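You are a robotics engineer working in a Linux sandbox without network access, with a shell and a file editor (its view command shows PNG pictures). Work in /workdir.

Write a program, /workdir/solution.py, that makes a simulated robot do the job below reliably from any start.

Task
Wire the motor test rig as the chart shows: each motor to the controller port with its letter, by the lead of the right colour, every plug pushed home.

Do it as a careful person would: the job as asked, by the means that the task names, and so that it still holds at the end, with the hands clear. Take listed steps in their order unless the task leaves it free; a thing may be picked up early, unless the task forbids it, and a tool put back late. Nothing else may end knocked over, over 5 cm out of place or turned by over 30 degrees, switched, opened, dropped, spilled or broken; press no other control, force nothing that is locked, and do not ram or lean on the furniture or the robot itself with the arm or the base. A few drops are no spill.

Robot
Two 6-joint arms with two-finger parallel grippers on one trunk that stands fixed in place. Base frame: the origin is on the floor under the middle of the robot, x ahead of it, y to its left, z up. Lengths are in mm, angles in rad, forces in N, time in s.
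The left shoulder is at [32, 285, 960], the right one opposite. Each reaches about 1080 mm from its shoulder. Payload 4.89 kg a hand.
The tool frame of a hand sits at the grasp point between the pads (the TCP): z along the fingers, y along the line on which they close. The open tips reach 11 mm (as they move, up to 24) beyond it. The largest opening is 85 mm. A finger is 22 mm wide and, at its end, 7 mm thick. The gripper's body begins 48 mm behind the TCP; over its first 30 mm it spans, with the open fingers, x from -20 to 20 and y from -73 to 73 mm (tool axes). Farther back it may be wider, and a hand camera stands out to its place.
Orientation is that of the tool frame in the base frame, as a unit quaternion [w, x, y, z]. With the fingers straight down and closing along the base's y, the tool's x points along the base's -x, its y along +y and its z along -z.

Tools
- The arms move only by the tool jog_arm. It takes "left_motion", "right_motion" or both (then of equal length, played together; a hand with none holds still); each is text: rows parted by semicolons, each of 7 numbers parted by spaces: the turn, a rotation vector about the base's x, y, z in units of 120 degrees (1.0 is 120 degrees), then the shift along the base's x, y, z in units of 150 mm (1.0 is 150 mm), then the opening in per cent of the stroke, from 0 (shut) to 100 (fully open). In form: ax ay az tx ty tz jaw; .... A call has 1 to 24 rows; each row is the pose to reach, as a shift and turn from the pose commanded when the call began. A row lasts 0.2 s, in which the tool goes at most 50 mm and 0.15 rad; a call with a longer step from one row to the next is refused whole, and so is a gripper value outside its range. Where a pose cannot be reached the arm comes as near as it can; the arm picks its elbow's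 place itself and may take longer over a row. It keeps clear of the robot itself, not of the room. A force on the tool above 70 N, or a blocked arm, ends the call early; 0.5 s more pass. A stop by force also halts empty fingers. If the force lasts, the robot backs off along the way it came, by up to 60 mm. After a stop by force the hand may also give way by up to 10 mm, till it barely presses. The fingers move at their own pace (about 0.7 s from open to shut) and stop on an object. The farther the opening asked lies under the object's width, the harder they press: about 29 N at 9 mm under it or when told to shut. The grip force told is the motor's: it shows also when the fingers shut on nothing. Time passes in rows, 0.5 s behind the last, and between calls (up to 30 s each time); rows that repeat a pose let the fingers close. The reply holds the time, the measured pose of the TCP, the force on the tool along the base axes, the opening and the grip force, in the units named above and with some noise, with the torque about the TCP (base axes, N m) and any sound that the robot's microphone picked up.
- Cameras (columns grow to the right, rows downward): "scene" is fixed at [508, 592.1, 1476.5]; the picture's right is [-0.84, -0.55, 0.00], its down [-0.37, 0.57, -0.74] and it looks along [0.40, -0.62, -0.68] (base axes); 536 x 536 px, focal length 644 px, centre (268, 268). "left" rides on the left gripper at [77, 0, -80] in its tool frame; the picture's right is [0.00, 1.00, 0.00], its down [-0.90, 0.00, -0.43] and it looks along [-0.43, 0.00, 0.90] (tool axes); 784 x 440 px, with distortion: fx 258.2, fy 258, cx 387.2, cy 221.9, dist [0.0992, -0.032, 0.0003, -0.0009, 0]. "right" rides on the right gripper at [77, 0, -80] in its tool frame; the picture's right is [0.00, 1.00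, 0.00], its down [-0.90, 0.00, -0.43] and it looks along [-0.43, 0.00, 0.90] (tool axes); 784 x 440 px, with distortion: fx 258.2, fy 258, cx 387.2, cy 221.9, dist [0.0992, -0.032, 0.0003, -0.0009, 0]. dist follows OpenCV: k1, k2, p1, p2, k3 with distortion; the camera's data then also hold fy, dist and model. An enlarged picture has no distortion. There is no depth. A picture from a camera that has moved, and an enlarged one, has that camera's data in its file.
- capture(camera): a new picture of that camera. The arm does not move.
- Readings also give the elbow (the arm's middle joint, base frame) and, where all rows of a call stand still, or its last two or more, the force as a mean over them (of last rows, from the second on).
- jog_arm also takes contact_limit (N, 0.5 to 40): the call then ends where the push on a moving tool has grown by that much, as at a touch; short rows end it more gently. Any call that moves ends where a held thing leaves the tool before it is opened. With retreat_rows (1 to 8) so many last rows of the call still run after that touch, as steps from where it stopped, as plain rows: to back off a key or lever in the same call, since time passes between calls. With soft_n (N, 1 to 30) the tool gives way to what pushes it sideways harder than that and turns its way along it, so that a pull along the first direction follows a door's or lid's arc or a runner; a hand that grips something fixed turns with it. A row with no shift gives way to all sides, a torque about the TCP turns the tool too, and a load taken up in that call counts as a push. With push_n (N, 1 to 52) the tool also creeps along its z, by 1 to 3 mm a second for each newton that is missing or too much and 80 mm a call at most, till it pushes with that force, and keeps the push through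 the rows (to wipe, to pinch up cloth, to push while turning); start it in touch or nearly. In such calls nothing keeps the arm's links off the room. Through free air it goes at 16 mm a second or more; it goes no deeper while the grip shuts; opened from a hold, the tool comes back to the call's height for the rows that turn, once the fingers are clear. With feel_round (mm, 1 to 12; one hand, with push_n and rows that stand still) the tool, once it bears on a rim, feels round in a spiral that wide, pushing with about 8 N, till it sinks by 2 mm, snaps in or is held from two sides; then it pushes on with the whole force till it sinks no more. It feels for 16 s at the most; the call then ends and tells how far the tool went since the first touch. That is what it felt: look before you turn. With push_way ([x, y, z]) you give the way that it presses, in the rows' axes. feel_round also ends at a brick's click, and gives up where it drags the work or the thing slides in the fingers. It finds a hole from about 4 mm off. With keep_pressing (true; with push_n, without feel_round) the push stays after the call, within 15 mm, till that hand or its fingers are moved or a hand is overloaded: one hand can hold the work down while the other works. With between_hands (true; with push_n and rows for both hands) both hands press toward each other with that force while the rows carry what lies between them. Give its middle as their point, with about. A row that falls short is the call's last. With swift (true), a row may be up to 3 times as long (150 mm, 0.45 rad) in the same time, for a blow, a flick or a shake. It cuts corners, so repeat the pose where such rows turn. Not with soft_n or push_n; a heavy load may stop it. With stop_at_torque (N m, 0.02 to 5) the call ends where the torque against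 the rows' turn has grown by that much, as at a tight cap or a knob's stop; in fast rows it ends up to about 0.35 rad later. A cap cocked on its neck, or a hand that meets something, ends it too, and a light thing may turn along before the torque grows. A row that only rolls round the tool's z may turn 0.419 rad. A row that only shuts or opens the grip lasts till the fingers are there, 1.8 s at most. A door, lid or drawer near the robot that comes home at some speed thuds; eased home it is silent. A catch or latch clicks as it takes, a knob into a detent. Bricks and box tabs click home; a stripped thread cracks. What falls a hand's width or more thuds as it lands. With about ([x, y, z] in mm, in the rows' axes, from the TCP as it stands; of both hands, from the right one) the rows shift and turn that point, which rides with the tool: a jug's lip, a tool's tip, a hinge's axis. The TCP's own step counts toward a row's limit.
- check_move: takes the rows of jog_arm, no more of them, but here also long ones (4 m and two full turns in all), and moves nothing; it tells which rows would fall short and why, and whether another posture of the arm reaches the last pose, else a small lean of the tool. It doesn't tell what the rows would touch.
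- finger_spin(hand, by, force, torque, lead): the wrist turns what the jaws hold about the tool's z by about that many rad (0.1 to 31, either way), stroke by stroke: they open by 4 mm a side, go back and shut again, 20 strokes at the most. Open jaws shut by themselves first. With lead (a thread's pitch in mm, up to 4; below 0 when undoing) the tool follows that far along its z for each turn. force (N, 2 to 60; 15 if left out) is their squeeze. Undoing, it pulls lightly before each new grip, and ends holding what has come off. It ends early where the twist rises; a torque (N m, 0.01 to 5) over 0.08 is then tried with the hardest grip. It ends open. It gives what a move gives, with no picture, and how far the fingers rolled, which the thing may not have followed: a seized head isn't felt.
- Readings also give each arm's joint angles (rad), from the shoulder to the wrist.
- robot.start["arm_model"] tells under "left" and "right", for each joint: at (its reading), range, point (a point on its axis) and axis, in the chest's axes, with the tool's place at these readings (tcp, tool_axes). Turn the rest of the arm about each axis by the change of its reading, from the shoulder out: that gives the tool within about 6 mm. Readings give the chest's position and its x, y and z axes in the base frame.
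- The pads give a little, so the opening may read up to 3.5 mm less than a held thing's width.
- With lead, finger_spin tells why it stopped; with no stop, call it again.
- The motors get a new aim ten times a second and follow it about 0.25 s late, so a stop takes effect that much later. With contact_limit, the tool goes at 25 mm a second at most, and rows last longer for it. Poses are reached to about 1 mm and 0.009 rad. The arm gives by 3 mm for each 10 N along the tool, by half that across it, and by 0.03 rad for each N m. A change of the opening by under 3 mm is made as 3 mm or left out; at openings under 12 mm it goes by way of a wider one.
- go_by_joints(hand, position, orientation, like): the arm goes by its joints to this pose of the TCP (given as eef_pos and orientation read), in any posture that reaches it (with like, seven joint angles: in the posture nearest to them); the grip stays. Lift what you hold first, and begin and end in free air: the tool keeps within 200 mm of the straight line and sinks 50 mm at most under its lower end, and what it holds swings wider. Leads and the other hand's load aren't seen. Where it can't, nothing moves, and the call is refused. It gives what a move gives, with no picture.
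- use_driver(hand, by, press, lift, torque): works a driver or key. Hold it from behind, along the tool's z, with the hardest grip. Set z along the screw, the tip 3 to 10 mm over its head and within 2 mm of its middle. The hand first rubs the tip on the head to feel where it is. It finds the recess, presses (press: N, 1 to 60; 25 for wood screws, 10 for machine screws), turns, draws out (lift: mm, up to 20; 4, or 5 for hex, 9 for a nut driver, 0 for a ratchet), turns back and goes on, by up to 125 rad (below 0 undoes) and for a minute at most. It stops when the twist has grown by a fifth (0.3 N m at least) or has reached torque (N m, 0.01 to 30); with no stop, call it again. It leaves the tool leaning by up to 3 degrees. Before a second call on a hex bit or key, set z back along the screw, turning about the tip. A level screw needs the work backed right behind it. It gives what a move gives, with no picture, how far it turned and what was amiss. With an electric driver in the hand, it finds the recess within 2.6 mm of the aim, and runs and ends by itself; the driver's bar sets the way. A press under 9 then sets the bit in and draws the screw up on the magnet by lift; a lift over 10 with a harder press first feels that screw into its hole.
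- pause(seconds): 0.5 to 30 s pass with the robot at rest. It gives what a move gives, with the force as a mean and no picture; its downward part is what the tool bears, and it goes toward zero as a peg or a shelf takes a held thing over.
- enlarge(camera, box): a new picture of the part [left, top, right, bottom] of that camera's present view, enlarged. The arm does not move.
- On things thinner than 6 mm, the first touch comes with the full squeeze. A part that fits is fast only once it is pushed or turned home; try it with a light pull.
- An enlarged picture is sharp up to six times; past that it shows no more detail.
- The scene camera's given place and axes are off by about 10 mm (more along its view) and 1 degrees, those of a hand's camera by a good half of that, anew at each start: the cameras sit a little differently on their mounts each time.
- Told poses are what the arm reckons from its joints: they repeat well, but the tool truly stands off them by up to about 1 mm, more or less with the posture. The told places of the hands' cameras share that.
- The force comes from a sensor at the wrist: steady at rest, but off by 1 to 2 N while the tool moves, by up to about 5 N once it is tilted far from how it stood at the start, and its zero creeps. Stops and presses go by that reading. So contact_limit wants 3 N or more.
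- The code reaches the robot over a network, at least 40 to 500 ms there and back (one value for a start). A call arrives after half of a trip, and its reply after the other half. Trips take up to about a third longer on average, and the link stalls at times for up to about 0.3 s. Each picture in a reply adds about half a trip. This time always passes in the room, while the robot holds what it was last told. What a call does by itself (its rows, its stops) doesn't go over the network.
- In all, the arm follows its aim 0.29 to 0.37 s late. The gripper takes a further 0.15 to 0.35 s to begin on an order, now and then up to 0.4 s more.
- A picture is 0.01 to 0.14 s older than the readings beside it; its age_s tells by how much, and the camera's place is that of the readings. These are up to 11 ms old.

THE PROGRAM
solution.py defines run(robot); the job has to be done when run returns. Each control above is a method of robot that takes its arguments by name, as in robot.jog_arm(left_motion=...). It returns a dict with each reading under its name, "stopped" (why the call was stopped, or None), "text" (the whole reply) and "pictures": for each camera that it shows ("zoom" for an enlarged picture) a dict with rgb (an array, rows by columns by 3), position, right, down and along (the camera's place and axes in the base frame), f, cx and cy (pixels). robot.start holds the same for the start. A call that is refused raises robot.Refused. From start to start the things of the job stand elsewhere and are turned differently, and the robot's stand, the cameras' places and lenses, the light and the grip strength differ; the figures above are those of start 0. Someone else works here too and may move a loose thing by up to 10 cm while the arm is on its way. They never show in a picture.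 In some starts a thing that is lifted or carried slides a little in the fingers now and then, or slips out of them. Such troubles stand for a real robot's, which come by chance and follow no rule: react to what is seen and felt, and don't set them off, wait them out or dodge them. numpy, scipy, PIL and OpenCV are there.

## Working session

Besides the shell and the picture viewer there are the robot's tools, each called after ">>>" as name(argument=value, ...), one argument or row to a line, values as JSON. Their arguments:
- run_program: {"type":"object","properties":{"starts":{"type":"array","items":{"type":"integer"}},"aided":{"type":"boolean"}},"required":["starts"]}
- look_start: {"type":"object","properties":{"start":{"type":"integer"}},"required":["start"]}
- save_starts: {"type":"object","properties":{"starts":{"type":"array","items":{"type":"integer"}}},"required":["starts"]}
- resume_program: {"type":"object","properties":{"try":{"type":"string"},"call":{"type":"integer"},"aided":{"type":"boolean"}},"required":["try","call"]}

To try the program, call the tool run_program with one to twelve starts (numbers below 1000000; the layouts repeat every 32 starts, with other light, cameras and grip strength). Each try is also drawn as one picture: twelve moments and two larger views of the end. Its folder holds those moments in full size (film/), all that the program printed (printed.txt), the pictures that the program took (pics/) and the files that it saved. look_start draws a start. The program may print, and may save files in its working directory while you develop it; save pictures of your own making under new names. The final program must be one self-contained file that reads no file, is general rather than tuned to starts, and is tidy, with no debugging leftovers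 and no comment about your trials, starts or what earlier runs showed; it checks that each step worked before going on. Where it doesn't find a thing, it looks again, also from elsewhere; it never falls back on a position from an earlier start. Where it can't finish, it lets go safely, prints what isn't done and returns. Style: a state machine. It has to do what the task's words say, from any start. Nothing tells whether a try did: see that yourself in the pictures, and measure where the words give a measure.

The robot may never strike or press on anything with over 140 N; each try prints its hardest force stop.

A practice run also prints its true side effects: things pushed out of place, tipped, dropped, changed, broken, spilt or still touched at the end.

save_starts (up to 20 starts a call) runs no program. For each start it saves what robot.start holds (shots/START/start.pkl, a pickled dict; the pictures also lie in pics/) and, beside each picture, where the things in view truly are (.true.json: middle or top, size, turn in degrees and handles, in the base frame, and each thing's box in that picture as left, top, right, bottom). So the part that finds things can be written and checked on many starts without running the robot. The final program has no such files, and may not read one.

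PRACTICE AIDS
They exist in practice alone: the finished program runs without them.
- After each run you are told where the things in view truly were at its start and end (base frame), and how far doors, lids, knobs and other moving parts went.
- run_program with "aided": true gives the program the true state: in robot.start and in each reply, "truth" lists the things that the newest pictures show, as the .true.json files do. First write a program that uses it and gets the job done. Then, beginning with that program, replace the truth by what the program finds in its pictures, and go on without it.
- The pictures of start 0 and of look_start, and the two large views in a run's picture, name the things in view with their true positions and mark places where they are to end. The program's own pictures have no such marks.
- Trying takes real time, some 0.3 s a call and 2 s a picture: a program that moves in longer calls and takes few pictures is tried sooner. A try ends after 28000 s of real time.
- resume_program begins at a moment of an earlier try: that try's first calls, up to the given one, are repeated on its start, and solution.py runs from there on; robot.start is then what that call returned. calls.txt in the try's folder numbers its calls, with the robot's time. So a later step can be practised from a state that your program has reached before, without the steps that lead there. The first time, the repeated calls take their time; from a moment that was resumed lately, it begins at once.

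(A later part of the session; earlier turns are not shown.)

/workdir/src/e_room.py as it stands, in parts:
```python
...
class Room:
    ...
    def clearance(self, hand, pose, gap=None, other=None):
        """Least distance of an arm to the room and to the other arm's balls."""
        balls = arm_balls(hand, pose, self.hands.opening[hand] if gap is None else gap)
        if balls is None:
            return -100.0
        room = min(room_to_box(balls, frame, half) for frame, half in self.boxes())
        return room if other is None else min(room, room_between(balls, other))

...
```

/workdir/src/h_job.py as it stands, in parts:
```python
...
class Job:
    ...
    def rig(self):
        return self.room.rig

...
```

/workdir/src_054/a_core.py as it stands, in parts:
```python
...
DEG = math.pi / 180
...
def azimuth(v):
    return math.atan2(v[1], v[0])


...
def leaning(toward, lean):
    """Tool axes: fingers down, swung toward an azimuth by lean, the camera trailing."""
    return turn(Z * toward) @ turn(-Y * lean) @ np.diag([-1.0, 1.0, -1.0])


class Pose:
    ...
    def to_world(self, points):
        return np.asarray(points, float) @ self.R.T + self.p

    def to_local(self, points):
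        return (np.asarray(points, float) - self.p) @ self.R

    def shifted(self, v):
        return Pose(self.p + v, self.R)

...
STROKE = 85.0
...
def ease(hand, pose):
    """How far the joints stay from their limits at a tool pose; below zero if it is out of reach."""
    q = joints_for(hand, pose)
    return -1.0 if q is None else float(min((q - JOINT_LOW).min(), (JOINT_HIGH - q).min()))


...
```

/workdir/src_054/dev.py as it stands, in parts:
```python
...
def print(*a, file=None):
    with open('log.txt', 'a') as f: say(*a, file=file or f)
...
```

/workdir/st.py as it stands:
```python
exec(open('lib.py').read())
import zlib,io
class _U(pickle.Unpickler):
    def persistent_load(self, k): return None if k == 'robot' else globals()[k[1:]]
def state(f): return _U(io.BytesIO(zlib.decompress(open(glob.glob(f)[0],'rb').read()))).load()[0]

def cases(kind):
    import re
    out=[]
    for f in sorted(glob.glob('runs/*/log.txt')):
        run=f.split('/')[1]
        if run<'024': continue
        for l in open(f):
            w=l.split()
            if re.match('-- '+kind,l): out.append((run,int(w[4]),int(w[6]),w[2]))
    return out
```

```bash
cd /workdir && cat > k43.py <<'E'
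exec(open('st.py').read())
import sys
for f in sorted(glob.glob('runs/05[45]_start*/state_*_clear_rig.bin')):
    j=state(f)
    if j.pinned is None: continue
    hands,room=j.hands,j.room
    far, way = -j.rig.to_local(j.stood.p)[1], -j.rig.R[:, 1]
    R = leaning(azimuth(way), 8 * DEG)
    low = Pose(j.rig.to_world([50, 146 + 25, 6]) - R @ [-11, 0, 11], R)
    hands.opening['left']=STROKE
    print(f[5:], j.rig.p.round(), round(j.yaw/DEG), 'far',round(far), [round(ease('left',p),2) for p in (low.shifted(230*Z-30*way),low.shifted(40*Z),low,low.shifted((25+far)*way),low.shifted((far-25)*way+225*Z))], round(room.clearance('left',low.shifted(230*Z-30*way))))
E
python3 k43.py; grep -h -A8 "return_rig" runs/05[45]_start*/log.txt | head -80
```

```text
054_start32/state_067_clear_rig.bin [763. 233. 748.] 8 far 59 [0.97, 1.07, 1.07, 1.06, 0.96] 186
054_start33/state_057_clear_rig.bin [788. 239. 749.] -11 far 35 [0.45, 0.77, 0.79, 0.84, 0.52] 168
054_start40/state_063_clear_rig.bin [677. 300. 749.] 10 far 71 [1.06, 1.01, 1.0, 1.03, 1.07] 186
054_start46/state_061_clear_rig.bin [726. 297. 749.] 12 far 59 [1.07, 1.07, 1.07, 1.07, 1.07] 186
054_start61/state_074_clear_rig.bin [814. 309. 749.] 1 far 132 [0.54, 0.82, 0.84, 0.86, 0.61] 186
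054_start61/state_132_clear_rig.bin [813. 440. 749.] 1 far 264 [0.31, 0.68, 0.7, 0.85, 0.61] 186
055_start39/state_069_clear_rig.bin [860. 402. 748.] -4 far 73 [-1.0, 0.33, 0.36, 0.53, -1.0] -100
055_start39/state_135_clear_rig.bin [859. 479. 749.] -4 far 150 [-1.0, 0.13, 0.17, 0.57, 0.07] -100
-- return_rig red call 350 pic 82 t 673.0
look over [0 1 2 3 4 5 6 7 8 9] {np.int64(2), np.int64(4), np.int64(5), np.int64(6)} [ 7.04  5.09 -0.5 ]
-- choose_lead red call 360 pic 83 t 697.7
lead 176 False []
-- pick_cord white call 362 pic 84 t 700.0
touch 2.6866546460744303 lean 0.0 [ -65.73 -487.17    2.  ]
-- lift_lead white call 369 pic 85 t 710.5
-- unhook white call 370 pic 85 t 714.8
-- take_first white call 374 pic 87 t 721.6
--
-- return_rig red call 332 pic 78 t 736.1
look over [0 1 3 4 5 6 7 8 9] {np.int64(4), np.int64(5), np.int64(6)} [-7.02  4.96 -0.11]
-- choose_lead red call 342 pic 79 t 762.0
lead 179 False []
-- pick_cord white call 344 pic 80 t 765.7
touch 1.5310126129299988 lean 0.0 [ 208.67 -472.75    2.  ]
-- lift_lead white call 351 pic 81 t 778.3
-- unhook white call 352 pic 81 t 782.8
-- take_first white call 356 pic 83 t 790.5
--
-- return_rig red call 342 pic 83 t 618.3
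look over [0 1 4 5 6 7 8 9] {np.int64(4), np.int64(5), np.int64(6)} [11.38 30.1  -0.01]
-- choose_lead red call 352 pic 84 t 641.0
lead 186 False []
-- pick_cord white call 354 pic 85 t 644.4
touch 2.1932508444969017 lean 0.0 [  75.24 -526.02    2.  ]
-- lift_lead white call 361 pic 86 t 654.6
-- unhook white call 362 pic 86 t 658.6
-- take_first white call 366 pic 88 t 665.3
--
-- return_rig red call 341 pic 83 t 608.0
look over [0 3 4 5 6 7 8 9] {np.int64(4), np.int64(5), np.int64(6)} [12.61  5.15 -0.73]
-- choose_lead red call 351 pic 84 t 630.2
lead 204 False []
-- pick_cord white call 355 pic 86 t 636.3
touch 2.2760284565306392 lean 0.0 [-163.05 -482.63    2.  ]
-- lift_lead white call 362 pic 87 t 646.2
-- unhook white call 363 pic 87 t 650.9
-- take_first white call 367 pic 89 t 657.3
--
-- return_rig white call 491 pic 130 t 901.3
look over [0 1 2 3 5 6 7 8 9] {np.int64(2), np.int64(5)} [ -1.12 119.33   0.07]
-- choose_lead white call 501 pic 131 t 928.5
lead 270 False []
-- pick_cord blue call 503 pic 132 t 931.2
touch 1.1842101653514874 lean 0.0 [   0.49 -475.89    2.  ]
-- lift_lead blue call 510 pic 133 t 941.9
-- unhook blue call 511 pic 133 t 945.5
-- take_first blue call 511 pic 133 t 945.5
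--
-- return_rig white call 595 pic 140 t 1058.5
SETBACK white ['return_rig', 'travel', 'freest'] Setback('there is no free way')
-- recover white call 596 pic 140 t 1058.5
-- give_up white call 598 pic 140 t 1059.8
-- choose_lead white call 600 pic 140 t 1062.3
-- return_rig white call 600 pic 140 t 1062.3
SETBACK white ['return_rig', 'travel', 'freest'] Setback('there is no free way')
-- recover white call 601 pic 140 t 1062.3
-- give_up white call 603 pic 140 t 1063.6
-- choose_lead white call 605 pic 140 t 1065.5
-- return_rig white call 605 pic 140 t 1065.5
SETBACK white ['return_rig', 'travel', 'freest'] Setback('there is no free way')
-- recover white call 606 pic 140 t 1065.5
-- give_up white call 608 pic 140 t 1066.8
-- choose_lead white call 610 pic 140 t 1068.7
-- return_rig white call 610 pic 140 t 1068.7
SETBACK white ['return_rig', 'travel', 'freest'] Setback('there is no free way')
-- recover white call 611 pic 140 t 1068.7
-- give_up white call 613 pic 140 t 1069.9
-- choose_lead white call 615 pic 140 t 1071.9
-- return_rig white call 615 pic 140 t 1071.9
-- choose_lead white call 616 pic 140 t 1071.9
lead 262 False []
-- pick_cord blue call 618 pic 141 t 1075.0
touch 2.097451165026996 lean 10.000000000000012 [ 108.87 -533.44    2.  ]
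-- lift_lead blue call 625 pic 142 t 1085.1
-- unhook blue call 626 pic 142 t 1088.4
-- take_first blue call 626 pic 142 t 1088.4
plug fit 1.4650995042919877 (array([0.77, 0.8 ]), array([-0.02,  0.28,  0.17, -0.22]))
```

```bash
cd /workdir && for f in runs/04[4-9]*/log.txt runs/05[0-5]*/log.txt; do grep -H -B1 "SETBACK" $f | grep -v "^--$" | grep -v "FAULT" | grep SETBACK | cut -c1-170; done | grep -v "055_start\(38\|49\|50\|54\|57\|62\|55\|58\)" | sed 's/runs\///; s/\/log.txt:SETBACK//' | awk '{k=$0; if(k!=p)print; p=k}' | head -90
```

```text
051_start34 blue ['plug_motor', 'push_home'] the blue plug did not snap home
051_start34 blue ['plug_motor', 'together'] the two arms have no free way
051_start34 blue ['pick_cord', 'grip_cord'] the blue lead is no longer where it was
051_start37 white ['plug_motor', 'let_go', 'move', 'go', 'route'] a pose is out of the left arm's reach
051_start37 blue ['plug_motor', 'let_go', 'move', 'go', 'route'] a pose is out of the left arm's reach
051_start39 green ['plug_motor', 'let_go', 'move', 'go', 'route'] a pose is out of the left arm's reach
051_start47 red ['plug_motor', 'together'] the two arms have no free way
051_start47 blue ['plug_motor', 'let_go', 'move', 'go', 'route'] a pose is out of the left arm's reach
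051_start53 yellow ['plug_motor', 'together'] the two arms have no free way
051_start53 yellow ['take_first', 'take_hanging', 'grasp_plug'] the yellow plug is not where it was seen
051_start53 yellow ['plug_motor', 'let_go'] the fingers caught on something
051_start59 yellow ['plug_motor', 'together'] the two arms have no free way
051_start59 yellow ['plug_port', 'push_home'] the yellow plug did not snap home
051_start63 white ['pinch_second', 'take_hanging', 'grasp_plug'] the fingers did not close squarely on the white plug
051_start63 white ['plug_motor', 'together'] the two arms have no free way
051_start63 white ['recover', 'lay_down', 'move', 'go', 'check_arrival'] the left arm did not get where it should
051_start63 white ['recover', 'move', 'go', 'check_arrival'] the left arm did not get where it should
053_start39 white ['plug_motor', 'offer_pose', 'first_of'] the arms have no pose for this step
053_start39 white ['pinch_second', 'take_hanging', 'grasp_plug', 'travel', 'move', 'go'] a move ended early: stopped in row 11 (right hand): the arm 
053_start39 blue ['plug_motor', 'first_of'] the arms have no pose for this step
053_start42 red ['plug_motor', 'push_home', 'settle', 'move', 'go', 'check_arrival'] the left arm did not get where it should
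053_start42 red ['plug_motor', 'push_home'] the red plug did not snap home
053_start42 red ['take_first', 'take_hanging', 'grasp_plug'] the fingers did not close squarely on the red plug
053_start43 green ['pinch_second', 'take_hanging', 'grasp_plug'] the green plug is not where it was seen
053_start45 blue ['let_hang', 'together', 'go'] a move ended early: stopped in row 7 (left hand): the held thing left the tool; the commanded pose is
053_start45 blue ['let_hang', 'together', 'go'] a move ended early: stopped in row 11 (left hand): the held thing left the tool; the commanded pose i
053_start58 blue ['take_first', 'take_hanging', 'grasp_plug'] the blue plug is not where it was seen
054_start32 red ['shift_rig', 'release', 'move', 'go', 'check_arrival'] the left arm did not get where it should
054_start48 green ['pick_cord', 'grip_cord'] the fingers missed the green cord
054_start48 green ['let_hang', 'together', 'go', '_dplay', '_dplay', 'play', 'check_hold'] something slipped in the left fingers
054_start48 green ['let_hang', 'together', 'freest'] there is no free way
054_start48 green ['recover', 'put_away', 'withdraw', 'travel', 'freest'] there is no free way
054_start54 green ['pinch_second', 'take_hanging', 'grasp_plug'] the fingers did not close squarely on the green plug
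055_start39 white ['shift_rig', 'release', 'move', 'go', 'check_arrival'] Setback('the left arm did not get where it should')
055_start39 yellow ['let_hang', 'together', 'go', 'play', 'check_hold'] Setback('something slipped in the right fingers')
055_start39 white ['plug_motor', 'offer_pose', 'first_of'] Setback('the arms have no pose for this step')
055_start39 white ['return_rig', 'travel', 'freest'] Setback('there is no free way')
055_start39 blue ['plug_motor', 'first_of'] Setback('the arms have no pose for this step')
```

```bash
cd /workdir && grep -h "^slide" runs/05[1-5]*/log.txt | awk '{printf "%d\n", $2+($2>0?0.5:-0.5)}' | sort -n | uniq -c; grep -l "^slide -\?[3-9]" runs/05[1-5]*/log.txt
```

```text
      1 -5
      1 -4
      1 -3
      3 -1
     98 0
     70 1
     15 2
      6 3
      1 4
      3 5
      2 7
runs/054_start38/log.txt
runs/055_start50/log.txt
runs/055_start54/log.txt
runs/055_start55/log.txt
runs/055_start57/log.txt
runs/055_start58/log.txt
runs/055_start62/log.txt
```

View /workdir/v/a.jpg

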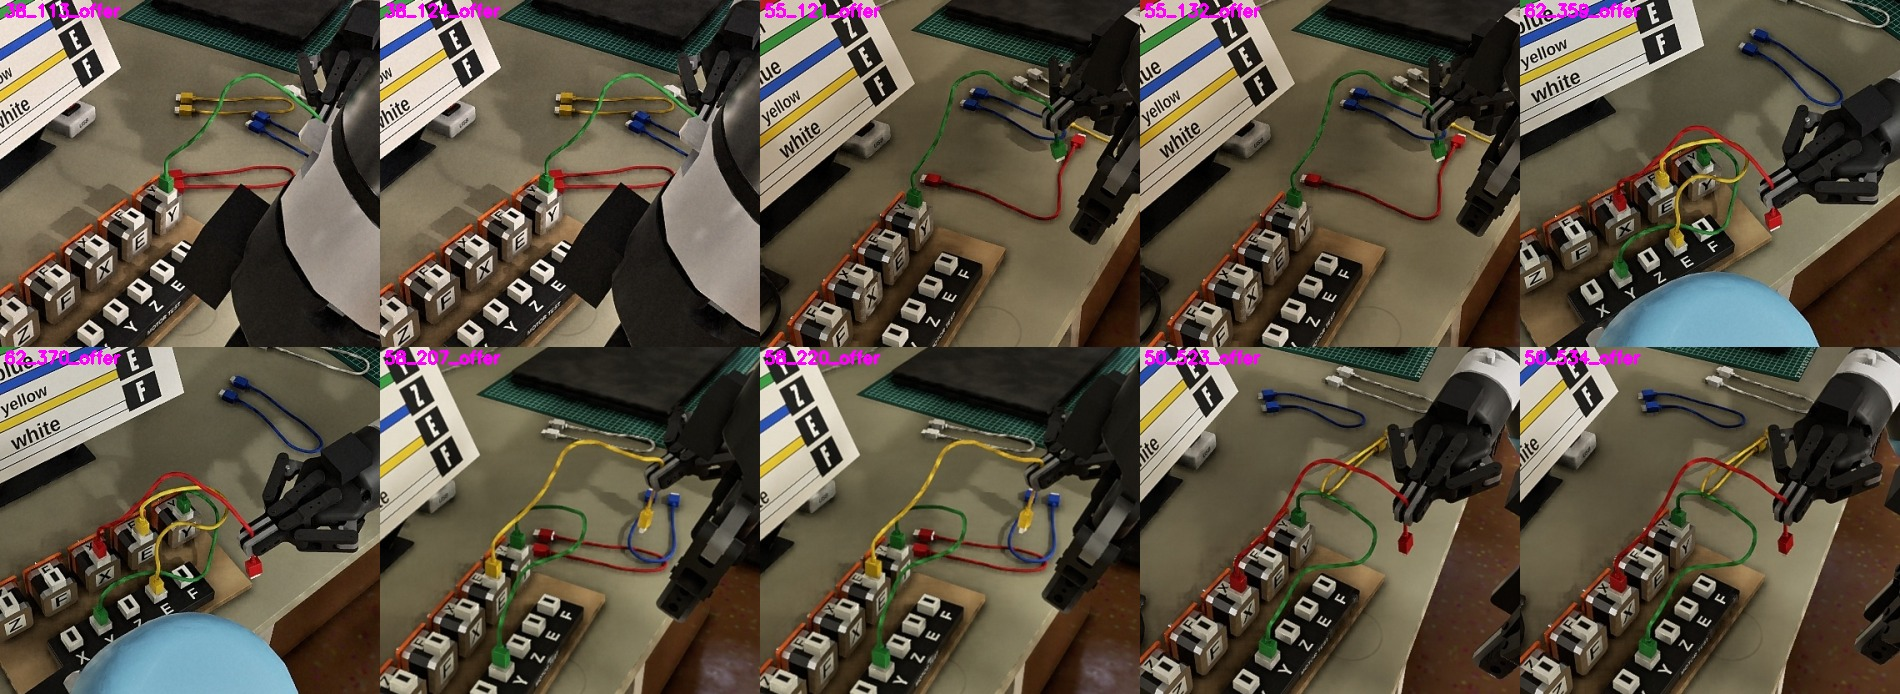

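```bash
cd /workdir && grep -h -B14 "did not snap" runs/055_start{57,54,58,62,55,50}/log.txt | cut -c1-160 | grep -v "^plug\|^close\|^rig" | head -120; grep -c "press_shoulders" runs/05[1-5]*/moves.txt | grep -v ":0"
```

```text
gap 14.7
-- plug_motor yellow call 257 pic 65 t 514.8
slide -3.112405561131147
pushed 12 {} [-0.01 -0.07  3.56] [0.9 1.7 3. ] []
pushed 22 {} [-0.37 -0.25  0.72] [-4.1  0.7 19.3] []
pushed 30 {} [-0.29 -0.19  0.67] [-6.1  0.  30. ] []
pushed 38 {} [-0.33 -0.21  0.61] [-8.1 -0.6 38.2] []
pushed 1 {} [-0.33  0.57  1.75] [-0.2  3.5  3.2] []
pushed 15 {} [ 0.73 -0.83 21.78] [-1.4 -1.3 14. ] []
pushed 28 {} [ 1.15 -1.66 20.61] [-3.6 -2.8 26.4] []
pushed 40 {} [ 1.05 -0.83 19.64] [-6.3 -2.4 38.5] []
pushed 50 {} [ 0.8   2.64 -0.32] [-0.2  1.7  3.8] ['stops so far: 1, the hardest at 83 N', 'stopped in row 3 (left hand): the force on the tool passed its limit
pushed 1 {} [1.03 2.66 0.68] [0.4 1.5 2.3] ['stops so far: 1, the hardest at 83 N']
SETBACK yellow ['plug_motor', 'push_home'] Setback('the yellow plug did not snap home')
--
pushed 12 {} [0.82 0.53 6.48] [-2.1  0.4 17.6] ['stops so far: 1, the hardest at 83 N']
pushed 22 {} [0.8  0.63 6.41] [-1.9  0.7 21. ] ['stops so far: 1, the hardest at 83 N']
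pushed 3 {} [1.03 0.56 6.31] [-0.1 -0.2  4. ] ['stops so far: 1, the hardest at 83 N']
pushed 10 {'feel_round': 5} [5.17 0.48 4.36] [-0.1 -1.1  0.4] ['the left tool went since the first touch: [3.8, 0.6, -1.9]', 'stops so far: 1, the hardest at 83
pushed 12 {} [5.06 0.17 4.4 ] [-1.9  0.5 14.8] ['stops so far: 1, the hardest at 83 N']
pushed 22 {} [ 5.94 -0.06  3.86] [-0.6  0.5 20.5] ['stops so far: 1, the hardest at 83 N']
pushed 30 {} [8.51 0.05 0.76] [ 6.8 -0.8 23.9] ['stops so far: 1, the hardest at 83 N']
pushed 38 {} [10.97 -0.09 -3.28] [ 8.7 -1.2 31.7] ['stops so far: 1, the hardest at 83 N']
pushed 1 {} [ 8.97  0.67 -3.34] [ 8.3 -1.5  4.2] ['stops so far: 1, the hardest at 83 N']
pushed 15 {} [-4.5  -0.1   6.18] [-4.3  0.4 11.4] ['stops so far: 1, the hardest at 83 N']
pushed 28 {} [-5.25 -0.04  4.6 ] [-8.7  0.1 25.1] ['stops so far: 1, the hardest at 83 N']
pushed 40 {} [-6.53 -0.63  2.88] [-13.8   1.4  37.1] ['stops so far: 1, the hardest at 83 N']
pushed 50 {} [-7.55 -0.29  0.58] [-18.4   2.2  45.2] ['stops so far: 1, the hardest at 83 N']
pushed 1 {} [-5.02 -1.19  0.89] [-4.9 -1.4  4.5] ['stops so far: 1, the hardest at 83 N']
SETBACK white ['plug_port', 'push_home'] Setback('the white plug did not snap home')
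--
gap 14.7
FAULT left 15.2
-- plug_motor yellow call 338 pic 97 t 771.3
slide 6.924732835389671
pushed 12 {} [ 0.11  0.72 -3.7 ] [-0.3  1.5  1. ] []
pushed 30 {} [ 0.95  1.58 -9.17] [-4.   2.3 22. ] []
pushed 1 {} [ 0.84  1.61 -9.13] [1.  2.9 1.9] []
pushed 15 {} [-0.43 -1.1   2.45] [ 0.1 -0.5  0.1] []
pushed 28 {} [-0.42 -1.19 -9.09] [-0.1 -0.5 13.4] []
pushed 1 {} [-0.24 -1.78 -9.15] [0.1 0.4 0.4] []
SETBACK yellow ['plug_motor', 'push_home'] Setback('the yellow plug did not snap home')
--
slide 4.707420465503545
pushed 12 {} [ 0.67 -0.    7.38] [-2.1  2.4 10.9] ['hardest press of base, trunk or arm so far: 78 N', 'stops so far: 1']
pushed 22 {} [1.65 0.31 6.79] [ 0.1  2.9 19.6] ['hardest press of base, trunk or arm so far: 78 N', 'stops so far: 1']
pushed 3 {} [0.9  0.48 6.98] [1.8 1.7 5.1] ['hardest press of base, trunk or arm so far: 78 N', 'stops so far: 1']
pushed 10 {'feel_round': 5} [9.35 0.6  1.28] [-0.2  2.4  3.5] ['the left tool went since the first touch: [8.5, 1.4, -6.0]', 'hardest press of base, trunk or ar
pushed 12 {} [9.34 0.35 1.34] [-1.3  2.7 12.2] ['hardest press of base, trunk or arm so far: 78 N', 'stops so far: 1']
pushed 22 {} [10.66  0.16  0.02] [ 0.2  0.5 20.2] ['hardest press of base, trunk or arm so far: 78 N', 'stops so far: 1']
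pushed 30 {} [10.82  0.16 -0.37] [-0.8  0.9 29. ] ['hardest press of base, trunk or arm so far: 78 N', 'stops so far: 1']
pushed 38 {} [11.72 -0.03 -2.5 ] [ 1.3  1.1 34.2] ['hardest press of base, trunk or arm so far: 78 N', 'stops so far: 1']
pushed 1 {} [ 9.74  0.51 -2.92] [-1.1  2.1  2.3] ['hardest press of base, trunk or arm so far: 78 N', 'stops so far: 1']
pushed 15 {} [-0.06  0.38 10.74] [-0.9  2.7  2.2] ['hardest press of base, trunk or arm so far: 78 N', 'stops so far: 1']
pushed 28 {} [-0.01  0.44 -1.12] [-1.6  2.7 10.2] ['hardest press of base, trunk or arm so far: 78 N', 'stops so far: 1']
pushed 40 {} [ 2.61  0.4  -9.46] [ 3.6  3.3 21. ] ['hardest press of base, trunk or arm so far: 78 N', 'stops so far: 1']
pushed 1 {} [ 0.74  0.48 -8.66] [2.3 2.4 4.3] ['hardest press of base, trunk or arm so far: 78 N', 'stops so far: 1']
SETBACK blue ['plug_port', 'push_home'] Setback('the blue plug did not snap home')
--
slide 5.1770128272262745
pushed 12 {} [ 0.96 -0.27  6.73] [-1.5  1.2 10.3] ['hardest press of base, trunk or arm so far: 80 N', 'stops so far: 1']
pushed 22 {} [ 1.1  -0.29  6.66] [-4.5  0.5 22.3] ['hardest press of base, trunk or arm so far: 80 N', 'stops so far: 1']
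pushed 3 {} [ 0.96 -0.16  6.7 ] [0.2 1.2 2.5] ['hardest press of base, trunk or arm so far: 80 N', 'stops so far: 1']
pushed 10 {'feel_round': 5} [0.39 4.77 0.23] [-0.1  1.4  2.8] ['the left tool went since the first touch: [-0.2, 5.0, -6.6]', 'hardest press of base, trunk or a
pushed 12 {} [0.68 4.85 0.22] [-2.2  1.2 11.7] ['hardest press of base, trunk or arm so far: 80 N', 'stops so far: 1']
pushed 22 {} [0.71 5.   0.21] [-4.5  0.5 21.9] ['hardest press of base, trunk or arm so far: 80 N', 'stops so far: 1']
pushed 30 {} [0.81 5.   0.04] [-6.6  0.5 29.7] ['hardest press of base, trunk or arm so far: 80 N', 'stops so far: 1']
pushed 38 {} [ 0.61  5.44 -2.05] [-6.2  1.5 34.7] ['hardest press of base, trunk or arm so far: 80 N', 'stops so far: 1']
pushed 1 {} [-0.1   5.32 -2.05] [0.9 3.5 1.3] ['hardest press of base, trunk or arm so far: 80 N', 'stops so far: 1']
pushed 15 {} [ 0.24 -0.37 10.14] [-0.3  0.5  2. ] ['hardest press of base, trunk or arm so far: 80 N', 'stops so far: 1']
pushed 28 {} [ 0.23 -0.37 -6.36] [0.1 1.4 2. ] ['hardest press of base, trunk or arm so far: 80 N', 'stops so far: 1']
pushed 1 {} [ 0.14 -0.38 -5.46] [-0.3  1.8  1.7] ['hardest press of base, trunk or arm so far: 80 N', 'stops so far: 1']
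SETBACK white ['plug_motor', 'push_home'] Setback('the white plug did not snap home')
--
gap 9.9
-- plug_port white call 589 pic 122 t 1116.2
FAULT left 10.4
slide 6.5002726936128665
pushed 12 {} [2.07 0.06 6.36] [ 3.9 -1.3 14.2] ['hardest press of base, trunk or arm so far: 76 N', 'stops so far: 2']
pushed 22 {} [ 3.77 -0.18  3.63] [ 8.4 -0.7 17.3] ['hardest press of base, trunk or arm so far: 76 N', 'stops so far: 2']
pushed 30 {} [ 6.21 -0.03 -2.58] [14.3 -1.1 21.1] ['hardest press of base, trunk or arm so far: 76 N', 'stops so far: 2']
pushed 1 {} [ 4.96  0.36 -1.89] [14.3 -1.9  3. ] ['hardest press of base, trunk or arm so far: 76 N', 'stops so far: 2']
pushed 15 {} [-5.48 -0.04  1.08] [-0.9 -1.   2.1] ['hardest press of base, trunk or arm so far: 76 N', 'stops so far: 2']
pushed 28 {} [-6.17  0.19 -0.93] [-6.5 -1.8 21.7] ['hardest press of base, trunk or arm so far: 76 N', 'stops so far: 2']
pushed 40 {} [-6.58 -0.14 -2.17] [-11.8  -0.7  36.9] ['hardest press of base, trunk or arm so far: 76 N', 'stops so far: 2']
pushed 1 {} [-6.6  -0.28 -1.52] [-4.1 -1.   5.7] ['hardest press of base, trunk or arm so far: 76 N', 'stops so far: 2']
SETBACK white ['plug_port', 'push_home'] Setback('the white plug did not snap home')
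--
gap 14.8
-- plug_motor green call 78 pic 25 t 152.6
slide 3.1488364503865993
pushed 12 {} [-0.17  0.48 -0.38] [-2.1 -1.   7.8] []
pushed 22 {} [-0.14  0.92 -0.96] [-7.   0.3 21. ] []
pushed 30 {} [ 0.33  2.4  -6.29] [-4.3  3.2 18.5] []
pushed 1 {} [ 0.36  2.3  -6.13] [0.5 3.5 0.7] []
pushed 15 {} [-0.23 -2.61  3.  ] [ 0.3 -0.7  0.4] []
pushed 28 {} [ 0.52 -2.74 -4.54] [-4.4 -1.  20.8] []
pushed 1 {} [ 0.01 -2.27 -3.3 ] [-0.9 -1.   2.6] []
SETBACK green ['plug_motor', 'push_home'] Setback('the green plug did not snap home')
--
pushed 12 {} [6.01 0.47 6.25] [-2.5  0.3 14.6] ['hardest press of base, trunk or arm so far: 77 N', 'stops so far: 1']
pushed 22 {} [6.02 0.46 6.2 ] [-2.9  0.1 21.7] ['hardest press of base, trunk or arm so far: 77 N', 'stops so far: 1']
pushed 3 {} [6.16 0.4  6.08] [-1.7 -0.3  2.9] ['hardest press of base, trunk or arm so far: 77 N', 'stops so far: 1']
pushed 10 {'feel_round': 5} [7.89 0.44 4.68] [-2.3 -0.4 -0.3] ['the left tool went since the first touch: [1.9, -0.1, -1.1]', 'hardest press of base, trunk or a
pushed 12 {} [7.85 0.41 4.6 ] [-5.7 -1.5 15.2] ['hardest press of base, trunk or arm so far: 77 N', 'stops so far: 1']
pushed 22 {} [7.89 0.41 4.62] [-5.9 -1.5 20.8] ['hardest press of base, trunk or arm so far: 77 N', 'stops so far: 1']
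pushed 30 {} [7.93 0.41 4.59] [-6.8 -1.1 30.1] ['hardest press of base, trunk or arm so far: 77 N', 'stops so far: 1']
pushed 38 {} [8.02 0.51 4.49] [-7.3 -1.1 38.5] ['hardest press of base, trunk or arm so far: 77 N', 'stops so far: 1']
pushed 1 {} [8.07 0.47 4.28] [-1.4 -1.4  2.4] ['hardest press of base, trunk or arm so far: 77 N', 'stops so far: 1']
pushed 15 {} [-0.74 -0.82 18.03] [-4.8 -1.3 12.4] ['hardest press of base, trunk or arm so far: 77 N', 'stops so far: 1']
pushed 28 {} [-0.82 -0.96 15.68] [-8.4  0.4 23.7] ['hardest press of base, trunk or arm so far: 77 N', 'stops so far: 1']
pushed 40 {} [-1.36 -1.03 14.65] [-10.4   0.3  37.7] ['hardest press of base, trunk or arm so far: 77 N', 'stops so far: 1']
pushed 50 {} [-2.54 -0.57  8.89] [-13.9   2.9  41. ] ['hardest press of base, trunk or arm so far: 77 N', 'stops so far: 1']
pushed 1 {} [-1.98 -0.34  9.62] [-8.2  0.   5.6] ['hardest press of base, trunk or arm so far: 77 N', 'stops so far: 1']
SETBACK white ['plug_port', 'push_home'] Setback('the white plug did not snap home')
runs/053_start42/moves.txt:10
runs/055_start38/moves.txt:5
runs/055_start49/moves.txt:5
runs/055_start50/moves.txt:12
runs/055_start54/moves.txt:5
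runs/055_start55/moves.txt:6
runs/055_start57/moves.txt:14
runs/055_start58/moves.txt:11
runs/055_start62/moves.txt:5
```

```bash
cd /workdir && grep -h "heard: snap" runs/05[1-5]*/log.txt | awk '{print $2,$3}' | sort | uniq -c; for f in runs/05[1-4]*/log.txt; do echo -n "$(echo $f | cut -c6-16) "; grep "heard: snap" $f | awk '{printf "%s ", $2}'; echo; done | head -50; grep -B8 -A6 "^slide -\?[3-9]" runs/054_start38/log.txt | cut -c1-150
```

```text
      5 10 {'feel_round':
     41 12 {}
      3 14 {}
    220 22 {}
      7 23 {}
      2 28 {}
      2 3 {}
     92 30 {}
      1 31 {}
      7 38 {}
      3 46 {}
051_start34 30 38 30 22 30 22 38 23 
051_start36 12 22 12 22 14 30 22 10 12 30 
051_start37 22 12 22 38 30 12 22 22 30 22 
051_start39 22 23 
051_start41 22 12 22 12 30 12 22 12 30 14 
051_start42 23 22 23 12 22 22 23 23 23 46 
051_start45 30 38 
051_start47 22 12 22 12 22 12 22 22 22 22 
051_start52 22 22 30 46 
051_start53 22 22 14 
051_start59 12 22 31 
051_start63 12 22 22 46 22 22 
052_start34 
053_start35 30 22 22 22 22 22 22 22 22 30 
053_start39 22 22 22 30 22 22 
053_start42 30 12 22 22 30 12 28 3 
053_start43 22 12 30 22 12 22 22 22 22 22 
053_start44 30 30 30 22 30 30 22 30 30 30 
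053_start45 30 22 22 22 22 22 22 30 22 30 
053_start52 22 12 30 30 30 22 30 22 22 22 
053_start55 30 22 22 22 22 12 22 22 30 22 
053_start56 30 22 12 30 30 22 30 30 22 22 
053_start58 22 30 12 22 22 22 22 22 22 3 
053_start60 30 22 30 22 10 22 22 12 22 22 
053_start63 12 22 22 22 22 22 22 22 12 22 
054_start32 22 22 22 22 22 22 30 22 22 22 
054_start33 22 22 22 22 22 12 22 30 22 22 
054_start38 22 22 22 12 22 22 22 22 30 22 
054_start40 30 30 22 30 22 22 10 30 30 38 
054_start46 22 10 12 22 22 30 12 38 22 22 
054_start48 22 22 30 22 12 30 22 22 
054_start49 30 22 30 22 30 22 30 30 30 22 
054_start50 22 22 12 22 22 12 30 12 30 22 
054_start54 22 22 22 22 22 22 22 22 22 30 
054_start57 30 22 38 22 30 30 22 22 30 12 
054_start61 22 30 12 22 12 22 22 22 22 30 
054_start62 22 30 30 30 22 22 30 22 22 30 
-- take_second white call 326 pic 75 t 625.0
plug fit 1.1733953939849453 (array([0.6, 0.6]), array([-0.02,  0.07,  0.12, -0.05]))
plug fit 1.4501154305891366 (array([0.8 , 0.83]), array([-0.35,  0.19,  0.24, -0.31]))
plug p=[-1.14  0.79  1.34] tilt=9.0 nose=[-0.06 -0.15 -0.99] wide_az=-11.5
close fit [0.8  0.78 0.76] [-0.05 -0.2  -0.15] [-0.05  0.85  0.26]
gap 10.1
-- plug_port white call 340 pic 79 t 655.7
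rig [-0.52  0.49  0.  ] 0.11274802497663546 [0 1 2 3 4 7]
slide 4.6628076211429335
pushed 12 {} [ 0.34 -0.13  3.56] [-0.5  0.  11.9] []
pushed 22 {} [ 0.63 -0.11 -0.51] [-1.3  0.9 14.5] ['heard: snap']
pushed 1 {} [ 0.64 -0.15 -0.51] [0.3 0.1 2.3] []
-- choose_lead white call 355 pic 81 t 681.6
lead 263 False []
-- pick_cord blue call 357 pic 82 t 684.2
```

```bash
cd /workdir && for f in runs/0[45]*/moves.txt; do l=$(grep -m1 -n "hardest press of base" $f | cut -c1-330); [ -n "$l" ] && echo "$f $l"; done
```

```text
runs/053_start39/moves.txt 454:#594 1061.6 rt2041 go<move<release<withdraw right 4 [763.  -47.5 974.6] [775.6 -20.7 995.1] F [ 1.9 -0.7 -1.2] gap 35.3  stopped in row 4 (right hand): the arm was blocked (forearm on something outside); the commanded pose is now the measured one ['the right forearm leant on something, up to 48 N', 'hardest press of base, tr
runs/055_start50/moves.txt 362:#554 1042.0 rt1959 feel<set_down<put_away<recover right 24 [701.6 181.7 555. ] [703.2 182.1 850.3] F [ 1.9 -0.4  0.4] gap 2.3 {'contact_limit': 4.0} stopped in row 6 (right hand): the arm was blocked (forearm on something outside); the commanded pose is now the measured one ['the right forearm leant on something, up to 79 N'
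runs/055_start55/moves.txt 102:#152 289.6 rt684 feel<set_down<put_away<recover right 24 [691.4 148.  590.7] [747.3 147.9 901.5] F [-2.3 -1.7 -0.4] gap 2.9 {'contact_limit': 4.0} stopped in row 4 (right hand): the arm was blocked (forearm on something outside); the commanded pose is now the measured one ['the right forearm leant on something, up to 78 N', 
runs/055_start58/moves.txt 428:#616 1134.6 rt2939 feel<set_down<put_away<give_up right 24 [644.6 241.8 502.8] [685.7 241.7 821. ] F [ 0.8 -2.5 -2.5] gap 2.9 {'contact_limit': 4.0} stopped in row 8 (right hand): the arm was blocked (forearm on something outside); the commanded pose is now the measured one ['the right forearm leant on something, up to 78 N'
runs/055_start62/moves.txt 296:#390 767.5 rt1889 feel<set_down<put_away<recover right 24 [740.7  88.8 535.2] [732.6  88.5 827.7] F [ 3.  -1.  -1.9] gap 2.5 {'contact_limit': 4.0} stopped in row 8 (right hand): the arm was blocked (forearm on something outside); the commanded pose is now the measured one ['the right forearm leant on something, up to 80 N',
```

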